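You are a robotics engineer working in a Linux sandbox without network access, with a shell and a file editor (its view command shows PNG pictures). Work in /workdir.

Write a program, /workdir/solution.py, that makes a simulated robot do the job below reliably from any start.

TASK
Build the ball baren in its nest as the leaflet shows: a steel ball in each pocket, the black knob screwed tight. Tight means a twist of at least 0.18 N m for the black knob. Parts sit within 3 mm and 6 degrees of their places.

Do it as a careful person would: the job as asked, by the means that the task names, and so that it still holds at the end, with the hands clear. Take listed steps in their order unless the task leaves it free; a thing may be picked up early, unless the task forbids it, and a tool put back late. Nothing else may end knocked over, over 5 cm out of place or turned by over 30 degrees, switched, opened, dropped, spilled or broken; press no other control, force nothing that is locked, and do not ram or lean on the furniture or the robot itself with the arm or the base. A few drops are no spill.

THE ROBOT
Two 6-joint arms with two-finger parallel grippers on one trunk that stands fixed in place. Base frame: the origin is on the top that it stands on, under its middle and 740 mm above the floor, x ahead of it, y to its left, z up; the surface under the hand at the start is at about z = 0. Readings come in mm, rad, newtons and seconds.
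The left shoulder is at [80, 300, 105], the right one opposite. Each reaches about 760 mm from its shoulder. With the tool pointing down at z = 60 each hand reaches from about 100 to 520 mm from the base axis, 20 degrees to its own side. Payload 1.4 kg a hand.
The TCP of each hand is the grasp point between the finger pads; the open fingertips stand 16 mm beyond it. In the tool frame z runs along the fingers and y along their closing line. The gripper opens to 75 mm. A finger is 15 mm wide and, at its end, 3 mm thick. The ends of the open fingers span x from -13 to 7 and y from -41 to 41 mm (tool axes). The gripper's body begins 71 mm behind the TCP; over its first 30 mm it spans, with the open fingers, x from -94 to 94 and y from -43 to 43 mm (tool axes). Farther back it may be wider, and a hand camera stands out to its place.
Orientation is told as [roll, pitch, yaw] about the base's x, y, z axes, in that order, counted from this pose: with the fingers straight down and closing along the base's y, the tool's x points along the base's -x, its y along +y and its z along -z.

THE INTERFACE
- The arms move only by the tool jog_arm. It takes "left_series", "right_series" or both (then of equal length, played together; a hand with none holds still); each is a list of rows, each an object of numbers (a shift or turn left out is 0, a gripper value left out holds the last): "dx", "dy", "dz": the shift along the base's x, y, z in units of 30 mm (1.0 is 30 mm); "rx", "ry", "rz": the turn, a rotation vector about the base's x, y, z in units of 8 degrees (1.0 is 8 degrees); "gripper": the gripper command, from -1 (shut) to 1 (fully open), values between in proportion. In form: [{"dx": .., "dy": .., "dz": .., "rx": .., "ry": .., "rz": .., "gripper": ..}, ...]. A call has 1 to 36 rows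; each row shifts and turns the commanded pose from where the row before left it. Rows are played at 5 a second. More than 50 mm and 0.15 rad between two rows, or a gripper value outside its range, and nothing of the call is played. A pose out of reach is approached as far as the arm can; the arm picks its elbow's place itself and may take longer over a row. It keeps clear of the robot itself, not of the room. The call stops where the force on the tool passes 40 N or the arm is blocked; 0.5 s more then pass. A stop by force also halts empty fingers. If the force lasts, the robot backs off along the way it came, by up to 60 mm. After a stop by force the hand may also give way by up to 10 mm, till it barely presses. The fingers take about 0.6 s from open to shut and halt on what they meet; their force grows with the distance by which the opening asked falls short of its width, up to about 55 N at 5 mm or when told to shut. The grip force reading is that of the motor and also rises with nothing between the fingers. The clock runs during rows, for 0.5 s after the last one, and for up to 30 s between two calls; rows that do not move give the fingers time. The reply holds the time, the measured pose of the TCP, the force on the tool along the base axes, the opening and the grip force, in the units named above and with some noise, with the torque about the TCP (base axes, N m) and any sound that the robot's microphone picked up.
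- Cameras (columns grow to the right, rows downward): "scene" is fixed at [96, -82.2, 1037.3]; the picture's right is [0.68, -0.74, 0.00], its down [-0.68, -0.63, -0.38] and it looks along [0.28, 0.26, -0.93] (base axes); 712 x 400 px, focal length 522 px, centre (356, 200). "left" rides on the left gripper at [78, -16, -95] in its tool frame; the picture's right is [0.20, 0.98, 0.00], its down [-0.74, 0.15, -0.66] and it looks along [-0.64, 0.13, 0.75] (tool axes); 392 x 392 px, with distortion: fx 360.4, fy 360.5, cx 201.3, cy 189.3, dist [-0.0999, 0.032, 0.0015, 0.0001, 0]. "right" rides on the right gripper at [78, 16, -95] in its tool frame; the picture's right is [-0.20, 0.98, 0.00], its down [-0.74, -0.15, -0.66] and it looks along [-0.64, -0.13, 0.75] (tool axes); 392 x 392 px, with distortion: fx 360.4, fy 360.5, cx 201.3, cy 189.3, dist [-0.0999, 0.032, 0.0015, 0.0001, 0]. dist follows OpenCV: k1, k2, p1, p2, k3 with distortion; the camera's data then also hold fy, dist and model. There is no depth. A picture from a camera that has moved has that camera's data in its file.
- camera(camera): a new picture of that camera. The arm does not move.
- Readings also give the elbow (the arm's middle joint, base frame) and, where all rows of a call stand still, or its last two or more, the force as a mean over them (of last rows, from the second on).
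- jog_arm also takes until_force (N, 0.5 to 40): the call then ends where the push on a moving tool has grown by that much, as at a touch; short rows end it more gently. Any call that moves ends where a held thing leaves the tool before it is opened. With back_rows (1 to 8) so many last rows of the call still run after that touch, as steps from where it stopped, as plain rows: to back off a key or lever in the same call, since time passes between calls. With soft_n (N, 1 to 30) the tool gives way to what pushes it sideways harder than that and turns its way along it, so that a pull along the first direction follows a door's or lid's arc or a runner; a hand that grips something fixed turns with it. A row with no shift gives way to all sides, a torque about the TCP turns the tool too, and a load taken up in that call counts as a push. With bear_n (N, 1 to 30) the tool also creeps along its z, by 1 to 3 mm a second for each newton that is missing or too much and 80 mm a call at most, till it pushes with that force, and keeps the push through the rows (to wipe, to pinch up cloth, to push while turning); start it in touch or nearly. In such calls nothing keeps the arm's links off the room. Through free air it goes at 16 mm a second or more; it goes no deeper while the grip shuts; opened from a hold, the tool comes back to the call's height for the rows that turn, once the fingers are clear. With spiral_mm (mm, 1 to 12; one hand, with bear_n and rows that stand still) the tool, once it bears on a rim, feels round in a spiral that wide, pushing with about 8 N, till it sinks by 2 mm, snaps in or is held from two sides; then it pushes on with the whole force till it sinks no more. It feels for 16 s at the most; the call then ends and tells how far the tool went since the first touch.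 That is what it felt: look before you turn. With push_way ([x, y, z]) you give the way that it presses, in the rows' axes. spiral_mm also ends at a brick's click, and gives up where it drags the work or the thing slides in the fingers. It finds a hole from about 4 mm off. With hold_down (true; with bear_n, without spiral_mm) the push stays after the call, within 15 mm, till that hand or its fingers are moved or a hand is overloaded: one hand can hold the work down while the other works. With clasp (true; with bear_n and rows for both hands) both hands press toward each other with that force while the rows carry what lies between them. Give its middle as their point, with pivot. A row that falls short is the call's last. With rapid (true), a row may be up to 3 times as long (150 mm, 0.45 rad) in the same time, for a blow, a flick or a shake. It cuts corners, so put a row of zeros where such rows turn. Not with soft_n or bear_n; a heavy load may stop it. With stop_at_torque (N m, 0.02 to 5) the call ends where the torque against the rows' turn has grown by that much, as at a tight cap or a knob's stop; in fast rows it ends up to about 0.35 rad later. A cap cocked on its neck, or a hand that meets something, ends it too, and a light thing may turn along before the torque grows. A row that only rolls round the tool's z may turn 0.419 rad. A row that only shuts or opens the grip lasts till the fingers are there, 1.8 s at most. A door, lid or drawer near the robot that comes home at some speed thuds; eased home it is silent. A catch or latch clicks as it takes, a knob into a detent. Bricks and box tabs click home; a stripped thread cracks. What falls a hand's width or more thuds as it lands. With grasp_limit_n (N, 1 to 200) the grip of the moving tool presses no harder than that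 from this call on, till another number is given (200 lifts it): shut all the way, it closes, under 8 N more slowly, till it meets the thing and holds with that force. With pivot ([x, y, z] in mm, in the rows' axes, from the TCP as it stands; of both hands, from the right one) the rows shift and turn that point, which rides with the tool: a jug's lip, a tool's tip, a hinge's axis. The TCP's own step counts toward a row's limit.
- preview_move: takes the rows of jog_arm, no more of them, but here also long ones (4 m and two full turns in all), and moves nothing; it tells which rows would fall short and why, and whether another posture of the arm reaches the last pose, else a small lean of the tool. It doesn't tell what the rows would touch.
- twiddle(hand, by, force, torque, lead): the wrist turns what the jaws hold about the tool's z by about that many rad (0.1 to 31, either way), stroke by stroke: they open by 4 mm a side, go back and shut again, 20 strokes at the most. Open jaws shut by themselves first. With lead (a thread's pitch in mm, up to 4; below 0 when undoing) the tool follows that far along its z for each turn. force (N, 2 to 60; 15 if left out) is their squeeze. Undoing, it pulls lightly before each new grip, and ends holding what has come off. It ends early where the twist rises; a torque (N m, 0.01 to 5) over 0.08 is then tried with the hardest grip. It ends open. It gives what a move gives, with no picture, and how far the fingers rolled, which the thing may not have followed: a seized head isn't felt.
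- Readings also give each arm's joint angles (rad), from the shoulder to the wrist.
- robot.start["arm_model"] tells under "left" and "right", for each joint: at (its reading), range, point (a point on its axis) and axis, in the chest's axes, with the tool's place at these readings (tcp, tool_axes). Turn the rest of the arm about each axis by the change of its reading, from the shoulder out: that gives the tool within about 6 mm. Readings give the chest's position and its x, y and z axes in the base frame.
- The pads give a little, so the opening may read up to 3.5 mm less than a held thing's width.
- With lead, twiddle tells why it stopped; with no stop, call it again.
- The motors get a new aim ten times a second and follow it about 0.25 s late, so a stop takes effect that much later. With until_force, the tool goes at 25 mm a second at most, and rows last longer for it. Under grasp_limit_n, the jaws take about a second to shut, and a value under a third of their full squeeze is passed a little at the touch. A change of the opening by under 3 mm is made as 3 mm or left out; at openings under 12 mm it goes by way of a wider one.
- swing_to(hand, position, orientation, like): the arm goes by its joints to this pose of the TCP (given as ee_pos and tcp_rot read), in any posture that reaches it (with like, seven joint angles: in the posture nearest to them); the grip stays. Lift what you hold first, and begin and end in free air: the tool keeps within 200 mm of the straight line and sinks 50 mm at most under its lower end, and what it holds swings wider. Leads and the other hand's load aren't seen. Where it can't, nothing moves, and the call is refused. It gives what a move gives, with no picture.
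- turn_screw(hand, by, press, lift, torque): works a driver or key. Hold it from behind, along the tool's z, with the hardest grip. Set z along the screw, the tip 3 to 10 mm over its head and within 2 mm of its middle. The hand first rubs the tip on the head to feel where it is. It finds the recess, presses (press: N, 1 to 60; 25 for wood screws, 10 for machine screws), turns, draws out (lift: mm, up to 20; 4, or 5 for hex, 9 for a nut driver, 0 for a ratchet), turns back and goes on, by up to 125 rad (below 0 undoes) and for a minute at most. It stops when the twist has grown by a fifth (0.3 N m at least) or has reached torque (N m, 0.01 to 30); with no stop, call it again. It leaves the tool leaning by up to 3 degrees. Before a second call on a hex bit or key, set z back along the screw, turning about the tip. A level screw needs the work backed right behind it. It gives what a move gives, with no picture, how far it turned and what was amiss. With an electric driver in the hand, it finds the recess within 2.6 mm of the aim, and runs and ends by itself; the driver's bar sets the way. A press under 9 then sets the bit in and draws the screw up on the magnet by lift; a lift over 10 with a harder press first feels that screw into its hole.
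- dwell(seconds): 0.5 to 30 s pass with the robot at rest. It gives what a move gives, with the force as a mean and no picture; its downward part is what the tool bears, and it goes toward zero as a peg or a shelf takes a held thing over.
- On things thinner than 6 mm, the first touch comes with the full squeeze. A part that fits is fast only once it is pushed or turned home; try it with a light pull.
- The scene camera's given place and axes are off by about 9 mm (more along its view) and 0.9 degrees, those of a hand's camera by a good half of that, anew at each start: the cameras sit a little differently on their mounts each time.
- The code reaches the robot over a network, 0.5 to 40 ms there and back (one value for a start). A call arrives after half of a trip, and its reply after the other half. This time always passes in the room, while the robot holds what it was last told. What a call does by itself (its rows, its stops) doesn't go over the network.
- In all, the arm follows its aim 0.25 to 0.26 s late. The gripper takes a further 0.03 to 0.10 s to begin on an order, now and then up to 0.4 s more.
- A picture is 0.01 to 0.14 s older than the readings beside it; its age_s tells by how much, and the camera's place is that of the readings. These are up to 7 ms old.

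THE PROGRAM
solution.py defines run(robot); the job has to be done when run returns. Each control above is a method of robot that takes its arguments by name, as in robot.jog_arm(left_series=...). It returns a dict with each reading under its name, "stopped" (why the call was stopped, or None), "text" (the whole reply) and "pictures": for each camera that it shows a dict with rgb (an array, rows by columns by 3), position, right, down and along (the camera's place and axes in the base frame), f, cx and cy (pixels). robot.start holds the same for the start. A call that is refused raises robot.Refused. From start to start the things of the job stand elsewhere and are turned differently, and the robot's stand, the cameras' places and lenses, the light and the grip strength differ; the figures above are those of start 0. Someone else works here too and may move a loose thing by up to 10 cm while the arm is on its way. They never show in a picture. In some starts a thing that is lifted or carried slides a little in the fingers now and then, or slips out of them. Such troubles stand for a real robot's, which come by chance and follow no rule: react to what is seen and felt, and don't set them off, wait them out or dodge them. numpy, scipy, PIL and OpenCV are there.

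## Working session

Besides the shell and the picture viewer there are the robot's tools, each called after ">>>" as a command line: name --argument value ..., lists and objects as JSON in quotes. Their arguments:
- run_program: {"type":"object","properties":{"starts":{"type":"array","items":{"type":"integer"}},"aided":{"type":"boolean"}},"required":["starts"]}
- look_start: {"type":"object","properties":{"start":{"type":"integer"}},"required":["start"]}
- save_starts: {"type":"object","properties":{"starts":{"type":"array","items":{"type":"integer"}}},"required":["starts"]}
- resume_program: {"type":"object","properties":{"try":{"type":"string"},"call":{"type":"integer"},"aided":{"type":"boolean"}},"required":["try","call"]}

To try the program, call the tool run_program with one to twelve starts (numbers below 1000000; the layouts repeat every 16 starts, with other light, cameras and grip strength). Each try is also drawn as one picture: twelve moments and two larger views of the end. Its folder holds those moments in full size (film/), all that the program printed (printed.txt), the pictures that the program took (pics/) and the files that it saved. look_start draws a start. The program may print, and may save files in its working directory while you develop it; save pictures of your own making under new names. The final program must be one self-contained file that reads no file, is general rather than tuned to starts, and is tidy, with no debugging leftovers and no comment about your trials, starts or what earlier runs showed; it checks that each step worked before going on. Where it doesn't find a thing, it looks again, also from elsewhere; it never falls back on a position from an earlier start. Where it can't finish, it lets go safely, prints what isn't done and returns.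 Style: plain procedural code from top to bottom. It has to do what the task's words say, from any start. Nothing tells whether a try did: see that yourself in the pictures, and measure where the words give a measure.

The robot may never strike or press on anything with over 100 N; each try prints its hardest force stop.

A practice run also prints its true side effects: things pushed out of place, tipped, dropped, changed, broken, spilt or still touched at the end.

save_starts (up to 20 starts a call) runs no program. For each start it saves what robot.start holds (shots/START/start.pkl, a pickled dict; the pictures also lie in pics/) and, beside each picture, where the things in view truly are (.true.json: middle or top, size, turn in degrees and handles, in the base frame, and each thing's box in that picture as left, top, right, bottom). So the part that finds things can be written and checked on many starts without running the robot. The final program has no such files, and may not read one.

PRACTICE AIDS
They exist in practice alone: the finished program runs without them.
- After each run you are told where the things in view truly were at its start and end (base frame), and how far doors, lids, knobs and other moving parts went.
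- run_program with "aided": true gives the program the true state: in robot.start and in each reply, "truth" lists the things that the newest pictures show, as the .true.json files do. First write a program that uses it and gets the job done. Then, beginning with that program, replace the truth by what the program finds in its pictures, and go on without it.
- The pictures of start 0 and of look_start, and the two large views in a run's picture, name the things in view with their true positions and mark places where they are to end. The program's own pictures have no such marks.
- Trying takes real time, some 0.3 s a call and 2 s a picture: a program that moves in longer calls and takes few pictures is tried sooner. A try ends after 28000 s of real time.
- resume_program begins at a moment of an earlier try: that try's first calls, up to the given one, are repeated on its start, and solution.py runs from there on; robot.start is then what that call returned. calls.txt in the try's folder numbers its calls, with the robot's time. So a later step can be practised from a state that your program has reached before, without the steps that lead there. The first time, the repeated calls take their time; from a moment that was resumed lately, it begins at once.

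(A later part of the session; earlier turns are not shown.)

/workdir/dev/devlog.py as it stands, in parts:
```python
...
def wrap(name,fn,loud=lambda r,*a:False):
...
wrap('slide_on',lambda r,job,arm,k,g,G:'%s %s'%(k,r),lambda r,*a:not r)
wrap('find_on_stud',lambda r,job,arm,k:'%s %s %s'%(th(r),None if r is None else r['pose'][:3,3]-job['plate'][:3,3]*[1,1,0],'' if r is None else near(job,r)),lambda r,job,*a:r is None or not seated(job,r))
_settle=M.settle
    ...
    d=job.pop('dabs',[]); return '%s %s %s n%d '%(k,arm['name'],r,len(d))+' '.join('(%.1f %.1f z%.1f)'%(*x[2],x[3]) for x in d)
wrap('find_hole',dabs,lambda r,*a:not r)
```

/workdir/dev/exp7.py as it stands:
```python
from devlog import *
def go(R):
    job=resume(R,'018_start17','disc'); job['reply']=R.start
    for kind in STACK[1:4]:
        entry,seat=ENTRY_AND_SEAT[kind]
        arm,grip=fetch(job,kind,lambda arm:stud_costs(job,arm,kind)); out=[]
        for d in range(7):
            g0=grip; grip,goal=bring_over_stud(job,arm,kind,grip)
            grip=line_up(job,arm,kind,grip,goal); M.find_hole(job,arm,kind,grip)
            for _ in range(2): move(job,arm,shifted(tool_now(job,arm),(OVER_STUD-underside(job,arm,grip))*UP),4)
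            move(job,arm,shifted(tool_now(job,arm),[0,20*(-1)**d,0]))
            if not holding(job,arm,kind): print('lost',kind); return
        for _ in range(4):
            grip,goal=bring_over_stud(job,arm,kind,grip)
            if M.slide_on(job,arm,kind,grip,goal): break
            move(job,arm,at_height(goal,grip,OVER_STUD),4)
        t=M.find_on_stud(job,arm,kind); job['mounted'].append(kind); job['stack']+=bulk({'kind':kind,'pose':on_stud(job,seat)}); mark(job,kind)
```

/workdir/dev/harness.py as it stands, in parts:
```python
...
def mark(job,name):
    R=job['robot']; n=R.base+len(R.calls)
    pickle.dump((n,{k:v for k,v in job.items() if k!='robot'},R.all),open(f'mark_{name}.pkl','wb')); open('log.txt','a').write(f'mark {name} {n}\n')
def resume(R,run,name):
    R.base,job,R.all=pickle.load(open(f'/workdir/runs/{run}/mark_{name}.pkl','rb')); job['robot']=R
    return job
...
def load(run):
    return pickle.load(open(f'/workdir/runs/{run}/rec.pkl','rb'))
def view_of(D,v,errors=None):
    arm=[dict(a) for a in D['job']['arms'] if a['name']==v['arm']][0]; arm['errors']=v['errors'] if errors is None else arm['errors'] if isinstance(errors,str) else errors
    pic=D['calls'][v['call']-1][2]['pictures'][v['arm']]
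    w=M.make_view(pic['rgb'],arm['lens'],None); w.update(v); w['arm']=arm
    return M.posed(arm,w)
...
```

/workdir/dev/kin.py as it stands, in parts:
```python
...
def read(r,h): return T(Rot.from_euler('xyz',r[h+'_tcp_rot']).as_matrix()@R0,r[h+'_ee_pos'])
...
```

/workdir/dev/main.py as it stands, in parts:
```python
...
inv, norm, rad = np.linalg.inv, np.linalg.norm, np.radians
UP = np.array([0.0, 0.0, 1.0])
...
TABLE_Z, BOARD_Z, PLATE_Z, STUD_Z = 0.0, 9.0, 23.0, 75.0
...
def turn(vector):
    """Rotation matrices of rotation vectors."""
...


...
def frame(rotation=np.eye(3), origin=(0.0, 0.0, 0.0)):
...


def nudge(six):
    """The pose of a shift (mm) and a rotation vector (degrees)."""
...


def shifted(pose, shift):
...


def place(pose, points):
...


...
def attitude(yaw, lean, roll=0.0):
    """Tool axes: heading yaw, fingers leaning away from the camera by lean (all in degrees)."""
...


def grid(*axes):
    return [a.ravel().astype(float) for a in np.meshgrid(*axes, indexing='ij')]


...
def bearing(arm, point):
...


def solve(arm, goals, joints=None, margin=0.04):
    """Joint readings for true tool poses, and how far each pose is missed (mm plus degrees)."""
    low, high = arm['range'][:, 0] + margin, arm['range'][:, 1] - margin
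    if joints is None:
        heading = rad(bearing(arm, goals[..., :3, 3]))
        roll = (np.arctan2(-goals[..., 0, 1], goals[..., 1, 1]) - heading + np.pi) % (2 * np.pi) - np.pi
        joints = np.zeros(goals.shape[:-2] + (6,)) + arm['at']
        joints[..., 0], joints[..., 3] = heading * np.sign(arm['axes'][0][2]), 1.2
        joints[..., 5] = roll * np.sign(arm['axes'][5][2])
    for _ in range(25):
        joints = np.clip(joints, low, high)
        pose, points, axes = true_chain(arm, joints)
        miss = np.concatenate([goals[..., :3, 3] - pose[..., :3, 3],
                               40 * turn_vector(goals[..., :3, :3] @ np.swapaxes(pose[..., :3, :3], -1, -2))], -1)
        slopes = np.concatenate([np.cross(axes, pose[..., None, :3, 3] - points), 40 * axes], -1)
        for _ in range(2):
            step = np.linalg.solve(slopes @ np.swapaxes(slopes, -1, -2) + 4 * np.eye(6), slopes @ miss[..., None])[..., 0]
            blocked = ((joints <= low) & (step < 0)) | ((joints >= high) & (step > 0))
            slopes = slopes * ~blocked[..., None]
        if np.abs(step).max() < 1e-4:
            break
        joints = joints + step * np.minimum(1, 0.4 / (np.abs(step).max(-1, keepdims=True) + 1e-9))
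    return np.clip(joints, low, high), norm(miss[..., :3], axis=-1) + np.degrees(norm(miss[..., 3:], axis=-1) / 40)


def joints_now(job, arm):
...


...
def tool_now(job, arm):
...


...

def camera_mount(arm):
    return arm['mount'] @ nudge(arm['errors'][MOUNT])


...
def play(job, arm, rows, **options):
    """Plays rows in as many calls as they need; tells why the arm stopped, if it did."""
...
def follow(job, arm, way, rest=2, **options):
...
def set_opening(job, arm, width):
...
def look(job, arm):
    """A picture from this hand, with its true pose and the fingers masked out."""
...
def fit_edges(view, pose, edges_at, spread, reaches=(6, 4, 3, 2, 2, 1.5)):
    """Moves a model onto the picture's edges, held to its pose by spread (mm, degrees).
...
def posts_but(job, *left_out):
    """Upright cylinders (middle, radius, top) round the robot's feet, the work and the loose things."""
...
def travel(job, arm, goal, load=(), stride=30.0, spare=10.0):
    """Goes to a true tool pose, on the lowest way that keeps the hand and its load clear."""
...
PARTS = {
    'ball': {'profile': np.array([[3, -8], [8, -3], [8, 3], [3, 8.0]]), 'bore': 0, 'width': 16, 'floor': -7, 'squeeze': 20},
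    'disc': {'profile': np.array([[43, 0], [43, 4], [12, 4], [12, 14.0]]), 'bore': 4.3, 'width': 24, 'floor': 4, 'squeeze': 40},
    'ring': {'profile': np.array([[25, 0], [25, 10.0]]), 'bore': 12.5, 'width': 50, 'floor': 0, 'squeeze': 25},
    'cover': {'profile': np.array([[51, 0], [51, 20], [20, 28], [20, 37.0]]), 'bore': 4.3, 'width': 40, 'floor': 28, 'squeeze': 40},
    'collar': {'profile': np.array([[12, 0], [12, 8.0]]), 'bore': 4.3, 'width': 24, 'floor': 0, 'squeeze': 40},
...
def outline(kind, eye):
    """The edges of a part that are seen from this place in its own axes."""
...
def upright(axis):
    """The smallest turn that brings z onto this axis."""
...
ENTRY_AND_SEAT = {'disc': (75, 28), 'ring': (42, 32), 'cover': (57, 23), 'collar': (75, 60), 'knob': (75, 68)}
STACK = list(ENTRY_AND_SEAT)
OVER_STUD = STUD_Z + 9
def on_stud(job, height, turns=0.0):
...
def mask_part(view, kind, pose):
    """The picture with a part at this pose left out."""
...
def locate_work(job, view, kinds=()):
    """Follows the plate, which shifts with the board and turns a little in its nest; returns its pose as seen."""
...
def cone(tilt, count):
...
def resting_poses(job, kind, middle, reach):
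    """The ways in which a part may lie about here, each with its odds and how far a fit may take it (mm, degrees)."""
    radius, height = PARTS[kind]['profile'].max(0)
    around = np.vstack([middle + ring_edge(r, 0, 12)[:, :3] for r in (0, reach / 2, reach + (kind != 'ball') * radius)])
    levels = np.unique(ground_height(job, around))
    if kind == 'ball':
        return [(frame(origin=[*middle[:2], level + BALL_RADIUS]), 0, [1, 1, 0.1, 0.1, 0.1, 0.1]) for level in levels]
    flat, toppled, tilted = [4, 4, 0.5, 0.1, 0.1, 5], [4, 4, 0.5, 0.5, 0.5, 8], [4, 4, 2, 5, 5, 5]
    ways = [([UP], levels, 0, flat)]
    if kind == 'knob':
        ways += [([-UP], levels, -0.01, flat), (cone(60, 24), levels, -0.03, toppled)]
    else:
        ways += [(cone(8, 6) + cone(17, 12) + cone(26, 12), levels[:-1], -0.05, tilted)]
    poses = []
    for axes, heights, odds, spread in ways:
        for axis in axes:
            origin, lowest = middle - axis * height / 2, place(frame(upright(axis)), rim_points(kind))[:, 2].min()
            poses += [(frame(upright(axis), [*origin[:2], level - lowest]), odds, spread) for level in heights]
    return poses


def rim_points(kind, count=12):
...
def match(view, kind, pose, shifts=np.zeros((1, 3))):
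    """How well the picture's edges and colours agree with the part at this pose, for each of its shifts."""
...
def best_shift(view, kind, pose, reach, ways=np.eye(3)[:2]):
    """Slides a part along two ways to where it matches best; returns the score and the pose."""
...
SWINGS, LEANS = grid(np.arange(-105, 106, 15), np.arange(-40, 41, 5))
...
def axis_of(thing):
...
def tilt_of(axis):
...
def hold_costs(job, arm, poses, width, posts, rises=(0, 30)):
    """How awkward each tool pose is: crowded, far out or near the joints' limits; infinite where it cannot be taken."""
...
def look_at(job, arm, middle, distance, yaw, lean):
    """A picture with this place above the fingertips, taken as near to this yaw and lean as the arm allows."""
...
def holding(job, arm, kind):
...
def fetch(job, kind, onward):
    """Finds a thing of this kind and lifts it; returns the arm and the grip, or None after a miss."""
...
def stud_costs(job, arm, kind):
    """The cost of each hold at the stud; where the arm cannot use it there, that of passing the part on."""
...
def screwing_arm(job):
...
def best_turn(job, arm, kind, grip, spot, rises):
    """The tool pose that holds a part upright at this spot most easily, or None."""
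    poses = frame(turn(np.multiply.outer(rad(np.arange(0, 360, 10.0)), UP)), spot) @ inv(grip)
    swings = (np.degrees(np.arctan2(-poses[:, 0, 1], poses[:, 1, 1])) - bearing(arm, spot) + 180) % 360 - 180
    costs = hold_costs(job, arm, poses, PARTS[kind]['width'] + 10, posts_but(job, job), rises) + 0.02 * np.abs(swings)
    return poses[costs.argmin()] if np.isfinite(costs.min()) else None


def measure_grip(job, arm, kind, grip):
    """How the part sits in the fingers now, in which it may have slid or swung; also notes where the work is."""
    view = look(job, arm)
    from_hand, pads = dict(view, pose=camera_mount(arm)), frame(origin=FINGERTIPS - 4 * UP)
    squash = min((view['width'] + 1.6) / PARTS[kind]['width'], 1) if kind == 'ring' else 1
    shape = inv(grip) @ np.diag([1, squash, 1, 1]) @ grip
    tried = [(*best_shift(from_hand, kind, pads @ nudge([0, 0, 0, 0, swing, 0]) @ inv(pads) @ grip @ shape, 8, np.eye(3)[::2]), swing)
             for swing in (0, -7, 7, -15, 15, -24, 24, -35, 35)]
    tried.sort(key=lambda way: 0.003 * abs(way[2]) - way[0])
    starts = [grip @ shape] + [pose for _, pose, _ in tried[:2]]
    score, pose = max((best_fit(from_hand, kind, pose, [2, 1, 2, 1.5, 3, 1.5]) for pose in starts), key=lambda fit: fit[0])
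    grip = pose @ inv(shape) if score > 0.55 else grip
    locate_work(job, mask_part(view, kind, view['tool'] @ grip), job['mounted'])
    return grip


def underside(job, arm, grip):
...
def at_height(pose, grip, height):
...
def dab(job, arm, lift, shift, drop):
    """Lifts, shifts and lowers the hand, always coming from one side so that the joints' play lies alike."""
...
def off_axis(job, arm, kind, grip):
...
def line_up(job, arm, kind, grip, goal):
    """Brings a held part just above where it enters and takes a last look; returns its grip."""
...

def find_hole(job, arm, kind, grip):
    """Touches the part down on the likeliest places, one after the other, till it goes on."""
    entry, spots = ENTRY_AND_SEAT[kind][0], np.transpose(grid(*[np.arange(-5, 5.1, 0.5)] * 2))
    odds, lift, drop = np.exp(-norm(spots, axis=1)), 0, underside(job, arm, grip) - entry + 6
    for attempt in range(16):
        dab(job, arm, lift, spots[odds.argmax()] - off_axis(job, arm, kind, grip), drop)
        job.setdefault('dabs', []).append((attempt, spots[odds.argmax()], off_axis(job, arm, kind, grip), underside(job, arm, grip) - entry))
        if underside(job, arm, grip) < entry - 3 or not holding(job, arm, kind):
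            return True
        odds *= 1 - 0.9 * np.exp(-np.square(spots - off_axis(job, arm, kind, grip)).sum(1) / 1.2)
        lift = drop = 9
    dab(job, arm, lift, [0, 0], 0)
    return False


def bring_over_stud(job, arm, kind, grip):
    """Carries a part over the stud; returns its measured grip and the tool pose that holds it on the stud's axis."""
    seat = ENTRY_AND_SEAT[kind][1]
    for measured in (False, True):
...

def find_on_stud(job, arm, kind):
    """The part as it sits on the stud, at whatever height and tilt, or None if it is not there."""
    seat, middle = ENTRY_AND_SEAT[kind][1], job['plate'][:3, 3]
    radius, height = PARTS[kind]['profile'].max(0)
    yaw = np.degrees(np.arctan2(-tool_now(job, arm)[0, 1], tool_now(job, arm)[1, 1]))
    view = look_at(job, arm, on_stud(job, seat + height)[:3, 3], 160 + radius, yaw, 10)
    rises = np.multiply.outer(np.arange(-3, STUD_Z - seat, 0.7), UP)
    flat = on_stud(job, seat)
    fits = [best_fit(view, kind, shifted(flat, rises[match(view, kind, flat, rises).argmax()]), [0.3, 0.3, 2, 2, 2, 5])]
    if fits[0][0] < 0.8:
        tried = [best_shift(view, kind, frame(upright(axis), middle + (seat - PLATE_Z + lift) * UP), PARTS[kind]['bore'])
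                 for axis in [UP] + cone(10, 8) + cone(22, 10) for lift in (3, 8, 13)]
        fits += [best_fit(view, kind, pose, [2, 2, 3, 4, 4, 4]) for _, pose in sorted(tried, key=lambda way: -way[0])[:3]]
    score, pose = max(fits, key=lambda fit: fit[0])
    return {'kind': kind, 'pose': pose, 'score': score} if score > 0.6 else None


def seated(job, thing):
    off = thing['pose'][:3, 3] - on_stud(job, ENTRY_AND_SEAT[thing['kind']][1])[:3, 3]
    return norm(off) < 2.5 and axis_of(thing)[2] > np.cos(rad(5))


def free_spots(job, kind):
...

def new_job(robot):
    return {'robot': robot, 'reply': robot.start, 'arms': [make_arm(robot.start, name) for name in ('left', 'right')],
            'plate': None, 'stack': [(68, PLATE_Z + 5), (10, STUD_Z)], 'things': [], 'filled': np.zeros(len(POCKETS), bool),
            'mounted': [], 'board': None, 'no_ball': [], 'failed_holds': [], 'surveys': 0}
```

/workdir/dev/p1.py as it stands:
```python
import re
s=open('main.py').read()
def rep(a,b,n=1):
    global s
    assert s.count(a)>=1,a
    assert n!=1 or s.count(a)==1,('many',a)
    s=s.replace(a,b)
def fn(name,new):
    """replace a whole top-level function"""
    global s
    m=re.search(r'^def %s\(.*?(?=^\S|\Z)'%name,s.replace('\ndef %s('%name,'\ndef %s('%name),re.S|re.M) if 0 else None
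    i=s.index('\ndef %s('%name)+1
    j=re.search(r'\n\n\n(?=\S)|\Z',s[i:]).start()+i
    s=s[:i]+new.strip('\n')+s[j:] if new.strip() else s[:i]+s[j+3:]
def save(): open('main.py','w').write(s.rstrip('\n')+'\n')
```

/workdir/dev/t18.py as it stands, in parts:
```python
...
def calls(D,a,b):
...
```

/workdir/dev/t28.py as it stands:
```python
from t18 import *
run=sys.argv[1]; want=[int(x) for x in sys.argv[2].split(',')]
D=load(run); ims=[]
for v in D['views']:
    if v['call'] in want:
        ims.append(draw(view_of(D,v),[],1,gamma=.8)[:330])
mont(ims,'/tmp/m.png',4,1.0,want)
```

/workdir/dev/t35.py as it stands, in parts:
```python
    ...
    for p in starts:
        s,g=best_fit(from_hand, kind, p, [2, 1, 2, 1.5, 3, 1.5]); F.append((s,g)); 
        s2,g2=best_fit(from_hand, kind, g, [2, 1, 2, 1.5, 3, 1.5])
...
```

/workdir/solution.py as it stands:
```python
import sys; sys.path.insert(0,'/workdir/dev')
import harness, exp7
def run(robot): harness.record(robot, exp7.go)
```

```bash
cd /workdir/dev; cat > e.py <<'E'
from p1 import *
fn('best_fit','''
def best_fit(view, kind, pose, spread, rounds=1):
    """Fits a part to the picture's edges, in whichever turn about its axis matches best."""
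    reaches = (3, 2, 2, 1.5) if kind == 'ball' else (6, 4, 3, 2, 2, 1.5)
    fits = [pose @ nudge([0, 0, 0, 0, 0, spin]) for spin in ((0, 10, 20) if kind == 'knob' else (0,))]
    for _ in range(rounds):
        fits = [fit_edges(view, fit, lambda at: outline(kind, (inv(at) @ view['pose'])[:3, 3]), spread, reaches)[0] for fit in fits]
        reaches = reaches[-4:]
    return max(((match(view, kind, fit)[0], fit) for fit in fits), key=lambda found: found[0])
''')
rep('''[2, 1, 2, 1.5, 3, 1.5]) for pose in starts)''','''[3, 1, 3, 1.5, 3, 1.5], 3) for pose in starts)''')
fn('find_hole','''
def find_hole(job, arm, kind, grip):
    """Touches the part down on the likeliest places, one after the other, till it goes on."""
    entry, spots = ENTRY_AND_SEAT[kind][0], np.transpose(grid(*[np.arange(-5, 5.1, 0.5)] * 2))
    odds, lift, drop = np.exp(-norm(spots, axis=1) / 1.3), 0, underside(job, arm, grip) - entry + 5
    for attempt in range(16):
        dab(job, arm, lift, spots[odds.argmax()] - off_axis(job, arm, kind, grip), drop)
        for _ in range(3):
            if push_now(job, arm) < 8 and underside(job, arm, grip) > entry - 4.5:
                play(job, arm, [{'dz': -2 / 30}, {}])
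        job.setdefault('dabs', []).append((attempt, spots[odds.argmax()], off_axis(job, arm, kind, grip), underside(job, arm, grip) - entry))
        if underside(job, arm, grip) < entry - 4 or not holding(job, arm, kind):
            return True
        odds *= 1 - 0.9 * np.exp(-np.square(spots - off_axis(job, arm, kind, grip)).sum(1) / 1.2)
        lift = drop = 9
    dab(job, arm, lift, [0, 0], 0)
    return False
''')
rep('''def camera_mount(arm):''','''def push_now(job, arm):
    return job['reply'][arm['name'] + '_force'][2]


def camera_mount(arm):''')
fn('find_on_stud','''
def find_on_stud(job, arm, kind):
    """The part as it sits on the stud, at whatever height and tilt, or None if it is not there."""
    seat = ENTRY_AND_SEAT[kind][1]
    radius, height = PARTS[kind]['profile'].max(0)
    view = look_at(job, arm, on_stud(job, seat + height)[:3, 3], 160 + radius, yaw_of(tool_now(job, arm)), 10)
    locate_work(job, mask_part(view, kind, on_stud(job, seat)), job['mounted'])
    flat, rises = on_stud(job, seat), np.multiply.outer(np.arange(4, STUD_Z - seat + 1, 0.7), UP)
    starts = [flat, shifted(flat, rises[match(view, kind, flat, rises).argmax()])]
    fits = [best_fit(view, kind, pose, [1, 1, 2, 2, 2, 5], 2) for pose in starts]
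    tried = [best_shift(view, kind, frame(upright(axis), flat[:3, 3] + lift * UP), PARTS[kind]['bore'])
             for axis in [UP] + cone(10, 8) + cone(22, 10) for lift in (3, 8, 13)]
    fits += [best_fit(view, kind, pose, [2, 2, 3, 4, 4, 4], 2) for _, pose in sorted(tried, key=lambda way: -way[0])[:3]]
    score, pose = fits[np.argmax([score + 0.05 * (i == 0) for i, (score, _) in enumerate(fits)])]
    return {'kind': kind, 'pose': pose, 'score': score} if score > 0.6 else None
''')
fn('seated','''
def seated(job, thing):
    off = thing['pose'][:3, 3] - on_stud(job, ENTRY_AND_SEAT[thing['kind']][1] + 0.5)[:3, 3]
    return np.abs(off).max() < 3.3 and tilt_of(axis_of(thing)) < 6
''')
rep('''def grid(*axes):''','''def yaw_of(poses):
    return np.degrees(np.arctan2(-poses[..., 0, 1], poses[..., 1, 1]))


def grid(*axes):''')
rep('''(np.degrees(np.arctan2(-poses[:, 0, 1], poses[:, 1, 1])) - bearing''','''(yaw_of(poses) - bearing''')
rep('''roll = (np.arctan2(-goals[..., 0, 1], goals[..., 1, 1]) - heading''','''roll = (rad(yaw_of(goals)) - heading''')
save()
E
python e.py
python - <<'E'
s=open('devlog.py').read()
s=s.replace("wrap('find_hole',dabs,lambda r,*a:not r)","""wrap('find_hole',dabs)
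wrap('find_hole',lambda r,job,arm,k,g:None if r else k+' FAILED',lambda r,*a:not r)""")
open('devlog.py','w').write(s)
s=open('exp7.py').read()
s=s.replace("for d in range(7):","for d in range(7*(kind=='ring')):")
open('exp7.py','w').write(s)
E
cat > t36.py <<'E'
from t18 import *
import time
# offline test of find_on_stud on recorded views
for run in sys.argv[1:]:
  D=load(run)
  for v in D['views']:
    if 'find_on_stud' in v['tag'][1]:
        w=view_of(D,v); M.look_at=lambda *a:w; M.tool_now=lambda *a:w['tool']
        for i,k in enumerate(STACK[:4]):
            job=dict(D['job']); job['plate']=v['plate']; job['mounted']=STACK[:i]; job['quality']=0; t=time.time()
            r=M.find_on_stud(job,w['arm'],k)
            if r: print(run,v['call'],k,'q%.2f s%.2f'%(job['quality'],r['score']),r['pose'][:3,3]-job['plate'][:3,3]*[1,1,0],'t%.0f'%tilt_of(axis_of(r)),seated(job,r),'%.1fs'%(time.time()-t))
        print()
E
python t36.py 020_start17 018_start17; ls ../runs
```

```text
020_start17 303 disc q0.51 s0.70 [ 0.6 -0.5 28.6] t0 True 0.2s
020_start17 303 ring q0.55 s0.69 [ 11.6 -12.2  34.8] t28 False 0.3s

020_start17 438 cover q0.12 s0.91 [ 0.6 -1.4 22.7] t1 True 0.2s

020_start17 567 ring q0.09 s0.61 [-9.8 14.7 38.9] t24 False 0.3s
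020_start17 567 cover q0.10 s0.78 [ 0.4 -1.2 24.2] t1 True 0.2s
020_start17 567 collar q0.75 s0.78 [-0.2 -0.1 61.8] t1 True 0.1s

018_start17 132 disc q0.63 s0.94 [ 0.6  0.4 29. ] t0 True 0.2s

002_start0
003_start0
004_start0
004_start3
005_start1
006_start1
007_start0
007_start6
008_start18
008_start21
008_start23
008_start25
008_start28
008_start30
009_start1
009_start4
010_start4
011_start1
012_start1
013_start17
013_start5
014_start17
015_start17
016_start17
016_start5
017_start17
018_start17
019_start17
020_start17
```

>>> resume_program --try "018_start17" --call 349 --aided true

```text
start 17: the program ran to its end; ended at 1117 s after 261 calls; force stops 0; side effects: none; picture: runs/021_start17/film.png
truly, at the start (base frame, mm): steel ball middle [218.0, 153.0, 17.0], turned -54.0 degrees; steel ball middle [174.0, 159.0, 8.0], turned -88.0 degrees; steel ball middle [202.0, 246.0, 17.0], turned -178.0 degrees; steel ball middle [240.0, 259.0, 17.0], turned -90.0 degrees; steel ball middle [403.0, 255.0, 17.0], turned -77.0 degrees; steel ball middle [326.0, 306.0, 17.0], turned 152.0 degrees; steel ball middle [318.0, 266.0, 17.0], turned -73.0 degrees; steel ball middle [293.0, 352.0, 8.0], turned 15.0 degrees; white thrust disc middle [373.0, 118.0, 16.0], turned 88.0 degrees; red cushion ring middle [470.0, 279.0, 12.0], turned 78.0 degrees; beech cover middle [399.0, -222.0, 28.0], turned 94.0 degrees; brass collar middle [167.0, 16.0, 4.0], turned -179.0 degrees; black knob middle [294.0, -151.0, 25.0], turned -90.0 degrees; yellow t-shirt middle [422.0, -497.0, 35.0], its own corners (two of the hem, then the upper outer ends) [[345.0, -504.0, 5.0], [417.0, -495.0, 6.0], [473.0, -598.0, 5.0], [368.0, -422.0, 5.0]], the middle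 of its top edge [508.0, -521.0, 9.0], 21% lying open; washing tub middle [420.0, -510.0, 43.0], turned -90.0 degrees; baren work board middle [325.0, -10.0, 10.0], turned -90.0 degrees
truly, at the end (base frame, mm): steel ball middle [278.0, 12.0, 20.0], turned -123.0 degrees; white thrust disc middle [301.0, -11.0, 35.0], turned 51.0 degrees; red cushion ring middle [300.0, -10.0, 37.0], turned 8.0 degrees; beech cover middle [301.0, -12.0, 41.0], turned 122.0 degrees; brass collar middle [300.0, -11.0, 64.0], turned 78.0 degrees; black knob middle [295.0, -152.0, 25.0], turned -90.0 degrees; ball plate middle [301.0, -11.0, 44.0], turned -90.0 degrees; baren work board middle [326.0, -11.0, 10.0], turned -90.0 degrees; ball baren leaflet middle [591.0, -21.0, 133.0], turned -91.0 degrees
523 find_hole ring FAILED
cpu 8 s
```

```bash
cd /workdir/dev; cut -c1-330 ../runs/021_start17/log.txt
```

```text
354 examine left True ring [472 275  12] t18 s0.88 err [ 3.  -1.9 -0.2] t18
360 grasp ring [ 1.8 -0.  19. ] w44.5
363 measure_grip ring [-0.1  0.3  0.7] [ 0.4 -0.8 -0.2]
372 measure_grip ring [ 0.9 -0.1 -1.3] [-0.1  0.1  0. ]
386 find_hole ring left True n13 (0.7 0.0 z-1.1) (-0.4 -1.0 z-1.4) (-1.1 0.5 z-0.9) (-0.7 2.0 z-0.9) (1.0 1.6 z-1.1) (0.6 -1.7 z-0.5) (1.7 0.2 z-1.1) (-1.2 -1.8 z-1.0) (-0.8 1.3 z-1.1) (1.4 -0.3 z-1.3) (-2.9 -0.5 z-1.0) (-0.3 0.7 z-1.2) (2.2 -2.5 z-5.9)
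391 measure_grip ring [-0.1  0.   0.1] [ 0.1 -0.5  0. ]
399 measure_grip ring [ 0.1 -0.  -0.2] [-0.  -0.1 -0. ]
417 find_hole ring left True n16 (0.3 -0.4 z-0.6) (-0.5 0.9 z-0.8) (-1.1 -1.6 z-1.4) (1.4 1.1 z-1.3) (-2.6 0.6 z-1.1) (2.2 -1.1 z-1.4) (-1.0 -0.7 z-1.4) (0.5 -0.1 z-1.0) (0.3 -2.3 z-1.4) (0.7 0.9 z-1.4) (-2.4 2.3 z-1.1) (0.9 1.5 z-1.2) (-0.5 2.6 z-1.0) (-2.4 -0.1 z-1.4) (1.6 1.5 z-1.4) (1.0 -2.4 z-5.9)
422 measure_grip ring [-0.5 -0.1  0.1] [ 1.2 -4.8 -0. ]
430 measure_grip ring [ 0.2 -0.  -0.3] [-0.2  0.   0. ]
436 find_hole ring left True n4 (1.2 1.2 z-0.8) (-1.6 -0.8 z-1.1) (0.0 0.9 z-1.2) (0.4 -1.3 z-5.5)
441 measure_grip ring [-0.2  0.   0.3] [ 0.1 -0.3 -0. ]
447 measure_grip ring [ 0.2 -0.  -0.2] [0.  0.1 0. ]
455 find_hole ring left True n7 (-0.3 0.2 z-1.7) (0.4 -0.3 z-1.5) (1.8 1.1 z-1.4) (-1.8 -1.6 z-1.4) (0.1 0.6 z-1.4) (-1.3 -0.3 z-1.3) (0.9 -0.5 z-6.8)
460 measure_grip ring [-0.1 -0.  -0. ] [ 0.2 -0.6 -0. ]
467 measure_grip ring [ 0.1  0.  -0.1] [ 0.   0.1 -0. ]
477 find_hole ring left True n9 (0.4 -0.6 z-1.2) (-0.7 -0.8 z-1.2) (-0.1 0.6 z-1.2) (2.1 1.5 z-1.1) (-1.0 0.1 z-1.1) (1.4 1.1 z-1.0) (0.4 -1.7 z-1.0) (-0.8 2.6 z-1.1) (2.3 -1.1 z-6.2)
482 measure_grip ring [-0.1  0.   0.1] [ 0.1 -0.5 -0. ]
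489 measure_grip ring [ 0. -0.  0.] [ 0.1 -0.  -0. ]
492 find_hole ring left True n3 (-0.4 0.6 z-1.4) (-0.9 1.7 z-1.2) (1.2 -1.6 z-5.0)
497 measure_grip ring [-0. -0.  0.] [-0.  -0.2 -0. ]
505 measure_grip ring [ 0.1 -0.  -0.2] [-0.   0.1 -0. ]
523 find_hole ring left False n16 (0.3 -0.2 z-1.0) (-1.6 0.3 z-0.9) (0.4 2.5 z-1.1) (0.2 -0.1 z-0.9) (-1.2 -1.9 z-0.9) (-1.1 1.6 z-1.2) (2.5 0.4 z-1.0) (1.1 -1.4 z-1.0) (0.9 0.6 z-1.0) (-2.4 0.4 z-1.1) (-0.1 -2.0 z-1.1) (-0.4 -1.2 z-0.7) (1.0 0.5 z-1.0) (1.2 1.9 z-1.1) (1.6 -0.9 z-1.2) (-2.5 -0.6 z-1.4)
523 find_hole ring FAILED
528 measure_grip ring [-0.2  0.   0.1] [ 0.3 -0.8 -0. ]
536 measure_grip ring [ 0. -0.  0.] [ 0.  0. -0.]
546 find_hole ring left True n9 (0.7 1.7 z-1.2) (1.3 -0.4 z-1.3) (-0.8 -0.8 z-1.3) (0.2 1.3 z-1.2) (-0.2 -0.4 z-1.3) (-1.3 -1.9 z-1.2) (-1.9 2.2 z-1.3) (-1.8 0.7 z-1.5) (0.2 -1.7 z-5.1)
550 slide_on ring True
552 find_on_stud ring [298 -12  36] t0 s1.15 [-0.4  0.  31.1] err [-0.4  0.  -0.9] t0
mark ring 552
556 examine right True cover [ 397 -226   28] t0 s0.95 err [0.4 0.4 0. ] t0
561 grasp cover [ 3.6  0.  44.3] w38.1
564 measure_grip cover [-0.9 -0.1 -1.2] [ 0.  -1.2 -0. ]
572 measure_grip cover [ 0.  -0.  -0.1] [ 0.  0. -0.]
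575 find_hole cover right True n1 (1.1 -0.3 z-5.1)
576 play stopped in row 13 (right hand): the force on the tool changed by as much as
578 slide_on cover True
580 find_on_stud cover [297 -13  41] t1 s0.91 [-0.8 -0.3 22.9] err [-1.9  1.5  0.4] t0
mark cover 580
583 examine right True collar [162  16   4] t0 s0.95 err [-3.   1.2  0.3] t0
590 grasp collar [-0.7 -0.  17.6] w21.4
593 measure_grip collar [ 2.1 -0.1 -1.4] [ 0.5 -0.5 -0. ]
599 settle 3.2
601 measure_grip collar [-0.  0.  0.] [-0.1  0.1 -0. ]
604 find_hole collar right True n2 (-0.7 -0.6 z0.1) (0.5 0.2 z-5.9)
608 slide_on collar True
610 find_on_stud collar [298 -12  65] t0 s0.95 [-0.5  0.9 61. ] err [-0.4  1.8  1. ] t0
mark collar 610
```

```bash
cd /workdir/dev; cat > e.py <<'E'
from p1 import *
rep("squash = min((view['width'] + 1.6) / PARTS[kind]['width'], 1) if kind == 'ring' else 1","squash = view['width'] / PARTS[kind]['width'] if kind == 'ring' else 1")
save()
E
python e.py; python - <<'E'
from t18 import *
D=load('021_start17')
v=D['views'][-1]
for t in v['truth']: print(t)
job=D['job']
for arm in job['arms']:
    print(arm['name'],arm['errors'], arm['range'].T, arm['points'][0])
    for z in (97,104,113):
        yaws=np.arange(-180,181,15.)
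        P=frame(attitude(bearing(arm,job['plate'][:3,3])+yaws,0*yaws),[*job['plate'][:2,3],z])
        q,m=solve(arm,P); print(z,yaws[m<.5])
E
```

```text
{'name': 'steel ball', 'centre': [278.0, 12.0, 20.0], 'size': [16.0, 16.0, 16.0], 'yaw': -123.0, 'tilt': 6, 'foot_top_z': [10.0, 29.0]}
{'name': 'white thrust disc', 'centre': [301.0, -11.0, 35.0], 'size': [86.0, 86.0, 14.0], 'yaw': 51.0, 'tilt': 0, 'foot_top_z': [28.0, 42.0]}
{'name': 'red cushion ring', 'centre': [300.0, -10.0, 37.0], 'size': [50.0, 50.0, 10.0], 'yaw': 8.0, 'tilt': 0, 'foot_top_z': [32.0, 41.0]}
{'name': 'beech cover', 'centre': [301.0, -12.0, 41.0], 'size': [102.0, 102.0, 37.0], 'yaw': 122.0, 'tilt': 0, 'foot_top_z': [23.0, 60.0]}
{'name': 'brass collar', 'centre': [300.0, -11.0, 64.0], 'size': [24.0, 24.0, 8.0], 'yaw': 78.0, 'tilt': 0, 'foot_top_z': [60.0, 68.0]}
{'name': 'black knob', 'centre': [295.0, -152.0, 25.0], 'size': [44.0, 44.0, 31.0], 'yaw': -90.0, 'tilt': 0, 'foot_top_z': [9.0, 40.0]}
{'name': 'ball plate', 'centre': [301.0, -11.0, 44.0], 'size': [100.0, 100.0, 62.0], 'yaw': -90.0, 'tilt': 0, 'foot_top_z': [13.0, 75.0]}
{'name': 'baren work board', 'centre': [326.0, -11.0, 10.0], 'size': [680.0, 280.0, 19.0], 'yaw': -90.0, 'tilt': 0, 'foot_top_z': [0.0, 19.0]}
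{'name': 'ball baren leaflet', 'centre': [591.0, -21.0, 133.0], 'size': [420.0, 193.0, 265.0], 'yaw': -91.0, 'tilt': 0, 'foot_top_z': [0.0, 265.0]}
left [-0.   0.1  0.3 -0.1 -1.2 -1.8  0.   0.3  0.2  0.3  0.6  0.   0.1  0.  -0.3  0.2 -0.9  0.   4.1  2.2 -6.2 -0.5 -0.2  0.3] [[-2.6 -1.5  0.  -1.5  0.  -2.1]
 [ 3.   2.1  3.1  1.5  3.1  2.1]] [ 60.  300.   64.2]
97 [-120. -105.  -90.  -75.  -60.  -45.  -30.  -15.    0.   15.   30.   45.   60.   75.   90.  105.  120.]
104 [-120. -105.  -90.  -75.  -60.  -45.  -30.  -15.    0.   15.   30.   45.   60.   75.   90.  105.  120.]
113 [-120. -105.  -90.  -75.  -60.  -45.  -30.  -15.   15.   30.   45.   60.   75.   90.  105.  120.]
right [ -0.1  -0.5   0.5  -4.6   0.3  -0.4  -0.    0.1  -0.1   1.    1.2   0.  -21.8  -0.4   0.4  -0.5  -0.6  -0.    4.1   0.6   9.1  -0.1  -0.2  -0.3] [[-2.6 -1.5  0.  -1.5  0.  -2.1]
 [ 3.   2.1  3.1  1.5  3.1  2.1]] [  60.  -300.    64.2]
97 [-120. -105.  -90.  -75.  -60.  -45.  -30.  -15.    0.   15.   30.   45.   60.   75.   90.  105.]
104 [-120. -105.  -90.  -75.  -60.  -45.   45.   60.   75.   90.  105.]
113 [-120. -105.  -90.  -75.   60.   75.   90.  105.]
```

```bash
cd /workdir; python - <<'E'
import cv2
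im=cv2.imread('start0/pics/000_scene.png')
import glob
print(glob.glob('runs/021_start17/film/*')[:20])
E
```

```text
['runs/021_start17/film/02_688s.png', 'runs/021_start17/film/10_1103s.png', 'runs/021_start17/film/07_941s.png', 'runs/021_start17/film/03_726s.png', 'runs/021_start17/film/11_1117s.png', 'runs/021_start17/film/05_806s.png', 'runs/021_start17/film/08_992s.png', 'runs/021_start17/film/04_765s.png', 'runs/021_start17/film/09_1047s.png', 'runs/021_start17/film/01_652s.png', 'runs/021_start17/film/06_894s.png', 'runs/021_start17/film/00_618s.png']
```

```bash
cd /workdir/dev; cat > e.py <<'E'
from p1 import *
rep('''def new_job(robot):''','''# ---------------------------------------------------------------- the knob

def about_axis(pose, point, angles):
    """The pose turned clockwise by these angles (degrees) about the vertical through a point."""
    rotations = turn(np.multiply.outer(-rad(angles), UP))
    return frame(rotations, point - rotations @ point) @ pose


def longest_stroke(job, arm, grip, height):
    """The tool pose from which the knob, held like this at this height, can be turned farthest, and how far."""
    spot = on_stud(job, height)[:3, 3]
    square = frame(origin=spot) @ inv(grip)
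    poses = about_axis(square, spot, yaw_of(square) - bearing(arm, spot) + np.arange(-110, 111, 5))
    usable = hold_costs(job, arm, poses, PARTS['knob']['width'] + 12, posts_but(job, job), (0, 6)) < 12
    runs = [np.argmin(np.r_[usable[first:], False]) for first in range(len(poses))]
    return poses[np.argmax(runs)], 5.0 * (max(runs) - 1)


def twist(job, arm, grip, angle, pace, **options):
    """Turns the hand clockwise about the knob's axis, by pace degrees a row; tells why it stopped, if it did."""
    now, count = tool_now(job, arm), int(np.ceil(abs(angle) / pace))
    way = [joints_now(job, arm)]
    for goal in about_axis(now, (now @ grip)[:3, 3], np.arange(1, count + 1) * angle / count):
        way.append(solve(arm, goal, way[-1], margin=0.02)[0])
    return follow(job, arm, np.array(way), 1, **options)


def new_job(robot):''')
rep('''    if kind == 'knob':
        costs[(LEANS != 0) | (arm is not screwing_arm(job))] = np.inf
''','''    if kind == 'knob':
        costs += 2 * np.maximum(np.abs(LEANS - 5) - 10, 0)
''')
save()
E
python e.py
cat > exp8.py <<'E'
from devlog import *
def show(job,arm,tag,grip):
    r=job['reply']; n=arm['name']; k=[t for t in job['robot'].truth if t['name'] in('black knob','ball plate')]
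    print(tag,len(job['robot'].calls),'z%.1f'%underside(job,arm,grip),off_axis(job,arm,'knob',grip),'yaw%.0f'%yaw_of(tool_now(job,arm)),np.array(r[n+'_force']),r[n+'_ft_torque'],r[n+'_grip_width'],(r['stopped'] or '')[:70],[(t['centre'],t['yaw'],t['tilt']) for t in k] if tag[0]=='L' else '')
def go(R):
    job=resume(R,'021_start17','collar'); job['reply']=R.start; kind='knob'
    arm,grip=fetch(job,kind,lambda arm:stud_costs(job,arm,kind))
    grip,goal=bring_over_stud(job,arm,kind,grip)
    goal,span=longest_stroke(job,arm,grip,75); print(arm['name'],span,grip[:3,3],tilt_of(-grip[:3,2]))
    travel(job,arm,at_height(goal,grip,OVER_STUD),place(grip,rim_points(kind,30)))
    grip=line_up(job,arm,kind,grip,goal); show(job,arm,'Lined',grip); mark(job,'lined'); pickle.dump(grip,open('grip.pkl','wb'))
    dab(job,arm,0,-off_axis(job,arm,kind,grip),underside(job,arm,grip)-75+5); 
    grip=measure_grip(job,arm,kind,grip); show(job,arm,'Landed',grip)
    for i in range(int(span//30)):
        twist(job,arm,grip,30,6); grip=measure_grip(job,arm,kind,grip); show(job,arm,'L',grip)
    play(job,arm,[{'dz':2/30}]*3+[{}]*2); M.look(job,arm); show(job,arm,'Lift',grip)
    play(job,arm,[{'dz':2/30}]*3+[{}]*2); M.look(job,arm); show(job,arm,'Lift',grip)
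    play(job,arm,[{'dz':-2/30}]*5+[{}]*2); M.look(job,arm); show(job,arm,'Lower',grip)
    set_opening(job,arm,56); M.look(job,arm); show(job,arm,'Let go',grip); mark(job,'started')
E
sed -i 's/exp7/exp8/g' ../solution.py
```

```text
(no output)
```

>>> resume_program --try "021_start17" --call 610 --aided true

```text
start 17: the program ran to its end; ended at 1185 s after 47 calls; force stops 0; side effects: none; picture: runs/022_start17/film.png
truly, at the start (base frame, mm): steel ball middle [218.0, 153.0, 17.0], turned -54.0 degrees; steel ball middle [174.0, 159.0, 8.0], turned -88.0 degrees; steel ball middle [202.0, 246.0, 17.0], turned -178.0 degrees; steel ball middle [240.0, 259.0, 17.0], turned -90.0 degrees; steel ball middle [403.0, 255.0, 17.0], turned -77.0 degrees; steel ball middle [326.0, 306.0, 17.0], turned 152.0 degrees; steel ball middle [318.0, 266.0, 17.0], turned -73.0 degrees; steel ball middle [293.0, 352.0, 8.0], turned 15.0 degrees; white thrust disc middle [373.0, 118.0, 16.0], turned 88.0 degrees; red cushion ring middle [470.0, 279.0, 12.0], turned 78.0 degrees; beech cover middle [399.0, -222.0, 28.0], turned 94.0 degrees; brass collar middle [167.0, 16.0, 4.0], turned -179.0 degrees; black knob middle [294.0, -151.0, 25.0], turned -90.0 degrees; yellow t-shirt middle [422.0, -497.0, 35.0], its own corners (two of the hem, then the upper outer ends) [[345.0, -504.0, 5.0], [417.0, -495.0, 6.0], [473.0, -598.0, 5.0], [368.0, -422.0, 5.0]], the middle of its top edge [508.0, -521.0, 9.0], 21% lying open; washing tub middle [420.0, -510.0, 43.0], turned -90.0 degrees; baren work board middle [325.0, -10.0, 10.0], turned -90.0 degrees
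truly, at the end (base frame, mm): steel ball middle [277.0, 13.0, 20.0], turned -131.0 degrees; steel ball middle [267.0, -11.0, 20.0], turned 123.0 degrees; white thrust disc middle [300.0, -11.0, 35.0], turned 53.0 degrees; beech cover middle [299.0, -11.0, 41.0], turned 122.0 degrees; brass collar middle [300.0, -11.0, 64.0], turned 65.0 degrees; black knob middle [300.0, -11.0, 89.0], turned 175.0 degrees; ball plate middle [300.0, -11.0, 44.0], turned -90.0 degrees; baren work board middle [326.0, -11.0, 10.0], turned -90.0 degrees; ball baren leaflet middle [591.0, -21.0, 133.0], turned -91.0 degrees
right 220.0 [ 0.6 -0.4 29.9] 8.226438983222735
Lined 23 z78.8 [4.6 1.5] yaw161 [-2.7 -5.  -2.3] [-0.01, -0.08, -0.03] 42.5  [([306.0, -11.0, 95.0], 25.0, 1), ([301.0, -11.0, 44.0], -90.0, 0)]
Landed 25 z73.5 [-2.1 -2.4] yaw161 [ 2.3  2.7 12.1] [0.12, 0.03, 0.06] 42.5  [([299.0, -15.0, 90.0], 25.0, 1), ([301.0, -11.0, 44.0], -90.0, 0)]
L 27 z73.6 [-3.9 -2.2] yaw132 [-1. -2.  7.] [0.09, 0.04, 0.05] 42.5  [([297.0, -15.0, 90.0], -4.0, 1), ([301.0, -11.0, 44.0], -90.0, 0)]
L 29 z73.5 [-4.8 -0.8] yaw102 [-1.  -0.6  8.2] [0.05, 0.04, 0.08] 42.5  [([295.0, -13.0, 90.0], -34.0, 0), ([301.0, -11.0, 44.0], -90.0, 0)]
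L 31 z73.6 [-5.   2.2] yaw72 [-1.1 -1.   6.6] [0.07, -0.05, 0.05] 42.5  [([295.0, -11.0, 90.0], -64.0, 1), ([301.0, -11.0, 44.0], -90.0, 0)]
L 33 z73.3 [-2.5  3.8] yaw42 [-0.7 -1.3  7.1] [0.1, -0.09, 0.04] 42.5  [([297.0, -9.0, 90.0], -94.0, 1), ([301.0, -11.0, 44.0], -90.0, 0)]
L 35 z73.5 [-0.2  3.3] yaw12 [ 3.   1.6 10.8] [0.05, -0.12, 0.05] 42.5  [([299.0, -9.0, 90.0], -124.0, 1), ([301.0, -11.0, 44.0], -90.0, 0)]
L 37 z73.6 [1.6 2.1] yaw-18 [ 3.   0.5 11.2] [0.04, -0.1, 0.02] 42.5  [([301.0, -9.0, 90.0], -154.0, 1), ([301.0, -11.0, 44.0], -90.0, 0)]
L 39 z72.8 [ 1.2 -0.5] yaw-48 [-1.7 -2.6  5. ] [-0.39, 0.05, 0.12] 42.5  [([300.0, -11.0, 90.0], 176.0, 0), ([300.0, -10.0, 44.0], -90.0, 0)]
Lift 41 z73.7 [ 0.9 -0.3] yaw-49 [-3.8 -5.4 -6.9] [0.02, -0.04, 0.05] 42.5  [([300.0, -10.0, 90.0], 175.0, 0), ([300.0, -10.0, 44.0], -90.0, 0)]
Lift 43 z79.0 [ 0.2 -0.6] yaw-49 [-3.5 -5.8 -6.5] [0.0, -0.01, 0.05] 42.5  [([300.0, -10.0, 95.0], 175.0, 0), ([300.0, -11.0, 49.0], -90.0, 0)]
Lower 45 z73.2 [ 1.8 -0.5] yaw-49 [3.6 2.6 6.5] [0.28, -0.23, 0.02] 42.5  [([300.0, -10.0, 90.0], 175.0, 0), ([300.0, -11.0, 44.0], -90.0, 0)]
Let go 47 z70.3 [-1.4 -1.3] yaw-49 [2.7 4.3 1.4] [-0.06, 0.02, 0.04] 55.8  [([300.0, -11.0, 89.0], 175.0, 0), ([300.0, -11.0, 44.0], -90.0, 0)]
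cpu 7 s
```

```bash
cd /workdir/dev; cat ../runs/022_start17/log.txt | cut -c1-200; cat > t35.py <<'E'
from t18 import *
D=load('022_start17'); grip=pickle.load(open('../runs/022_start17/grip.pkl','rb'))
for v in D['views'][3:]:
    w=view_of(D,v); job=dict(D['job']); job['plate']=v['plate']
    k=w['tool']@grip
    m=mask_part(w,'knob',k); p=locate_work(job,m,job['mounted'])
    s,c=best_fit(m,'cover',on_stud(job,23),[3,3,3,1,1,1],3)
    print(v['call'],'knob',k[:3,3],'plate',p[:3,3],'q%.2f'%job['quality'],'cover',c[:3,3],'%.2f'%s,'off',k[:2,3]-c[:2,3],np.degrees(v['joints']).round(1))
calls(D,12,26)
E
python t35.py; python t28.py 022_start17 23,25,27,31,35,39,43,47
```

```text
617 examine right True knob [ 292 -153   24] t0 s0.98 err [ 2.9  1.2 -0.8] t0
623 grasp knob [ 2.5 -0.1 29.4] w42.5
626 measure_grip knob [-1.9 -0.3  0.5] [ 1.  -0.9 -0.4]
633 measure_grip knob [ 0.1  0.  -0.1] [-0.2 -0.3 -0.3]
mark lined 633
mark started 657
16 knob [299.8  -8.6  86.4] plate [298.9 -13.8  23.4] q0.57 cover [299.  -13.7  23.4] 0.72 off [0.7 5.1] [47.5 26.8 72.7 75.2 87.5 -3. ]
23 knob [299.7 -12.4  78.6] plate [295.7 -13.7  23.7] q0.63 cover [295.8 -13.8  23.3] 0.82 off [3.9 1.4] [  49.4   26.3   75.    86.4   80.9 -111.3]
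25 knob [293.4 -15.6  73.1] plate [296.2 -13.2  22.7] q0.64 cover [296.  -13.1  22.5] 0.77 off [-2.6 -2.5] [  49.8   24.9   78.2   84.8   80.8 -111.3]
27 knob [293.  -15.7  73. ] plate [297.4 -13.4  23. ] q0.59 cover [297.7 -14.   22.9] 0.75 off [-4.8 -1.7] [ 49.9  25.   78.1  80.2  80.2 -81.3]
29 knob [292.1 -14.1  73.4] plate [297.4 -13.4  23. ] q0.50 cover [298.6 -14.1  22.6] 0.69 off [-6.5  0.1] [ 49.6  25.4  77.6  76.1  81.6 -51.4]
31 knob [293.7 -11.2  73.4] plate [298.9 -14.1  22.8] q0.69 cover [299.1 -13.9  22.6] 0.87 off [-5.4  2.7] [ 48.7  25.4  77.6  72.6  84.9 -22.2]
33 knob [296.4 -10.4  73.3] plate [299.  -14.4  22.7] q0.72 cover [299.1 -14.3  22.7] 0.76 off [-2.7  3.9] [47.9 25.7 77.3 71.6 89.9  6.2]
35 knob [298.  -10.2  73.2] plate [298.  -13.9  22.7] q0.70 cover [298.4 -13.8  22.5] 0.78 off [-0.5  3.5] [46.8 25.4 77.6 72.7 94.  34.8]
37 knob [298.8 -11.4  73.5] plate [297.1 -13.4  22.7] q0.79 cover [297.3 -13.6  22.7] 0.86 off [1.5 2.2] [46.2 25.4 77.6 76.4 97.5 64.4]
39 knob [297.6 -13.6  72.8] plate [295.9 -12.9  22.8] q0.70 cover [296.1 -13.   22.8] 0.81 off [ 1.5 -0.6] [46.2 25.3 77.8 81.5 98.9 94.5]
41 knob [296.9 -13.2  73.6] plate [295.2 -12.6  23.3] q0.60 cover [295.3 -12.9  23.8] 0.81 off [ 1.6 -0.3] [46.2 25.7 77.  82.3 98.9 95.1]
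43 knob [296.5 -13.5  79.1] plate [295.9 -12.9  23. ] q0.25 cover [294.7 -13.3  29.3] 0.82 off [ 1.8 -0.3] [46.3 25.7 75.6 83.8 98.9 95.3]
45 knob [297.7 -13.6  73.5] plate [295.9 -13.   23.5] q0.65 cover [296.  -13.3  23.8] 0.81 off [ 1.7 -0.4] [46.2 25.8 76.8 82.5 98.9 95.3]
47 knob [294.7 -14.1  70.5] plate [296.4 -13.   23.6] q0.75 cover [296.5 -13.1  24. ] 0.83 off [-1.8 -1. ] [46.1 25.7 77.7 82.1 98.4 95.3]
12 r 1142.3 6 [0 0 0] [ 296.1 -162.    37.6] [-0.4 -1.   0.8] 42.5 34.5 None []
13 r 1144.0 6 [ 0.2 -0.2 20. ] [ 297.1 -160.4   55.2] [ 0.2 -1.  -3.1] 42.5 34.8 None []
14 r 1146.9 11 [  8.2 133.9  58.5] [305.9 -24.1 116.3] [-4.4 -4.9 -1.6] 42.5 35.1 None []
15 camera
16 r 1148.7 3 [-1.  -4.1 -2. ] [304.2 -28.5 114.8] [-4.9 -5.3 -3.3] 42.5 35.0 None []
17 r 1153.8 22 [ 7.1  0.2 -1.9] [312.5 -30.3 113.2] [-0.8 -0.6  1.3] 42.5 34.7 None []
18 r 1155.1 4 [-1.3  2.1 -4. ] [312.3 -28.8 108.5] [-2.1 -1.5  0. ] 42.5 34.8 None []
19 r 1156.0 2 [-1.   0.6 -1.2] [310.6 -28.9 106.9] [-4.5 -3.9 -2.4] 42.5 34.5 None []
20 r 1157.0 2 [0.8 0.7 0.4] [310.7 -28.7 107.1] [-1.1 -0.6  0.6] 42.5 34.6 None []
21 r 1159.9 12 [0.8 0.6 0. ] [312.7 -26.6 108. ] [-2.7 -5.  -2.3] 42.5 35.3 None []
22 camera
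23 r 1163.3 12 [-4.6 -1.5 -8.8] [306.6 -29.8 102.5] [ 2.3  2.7 12.1] 42.5 34.9 None []
24 camera
25 r 1165.5 6 [-1.2 -1.5  0.3] [304.8 -31.4 103. ] [-1. -2.  7.] 42.5 34.8 None []
```

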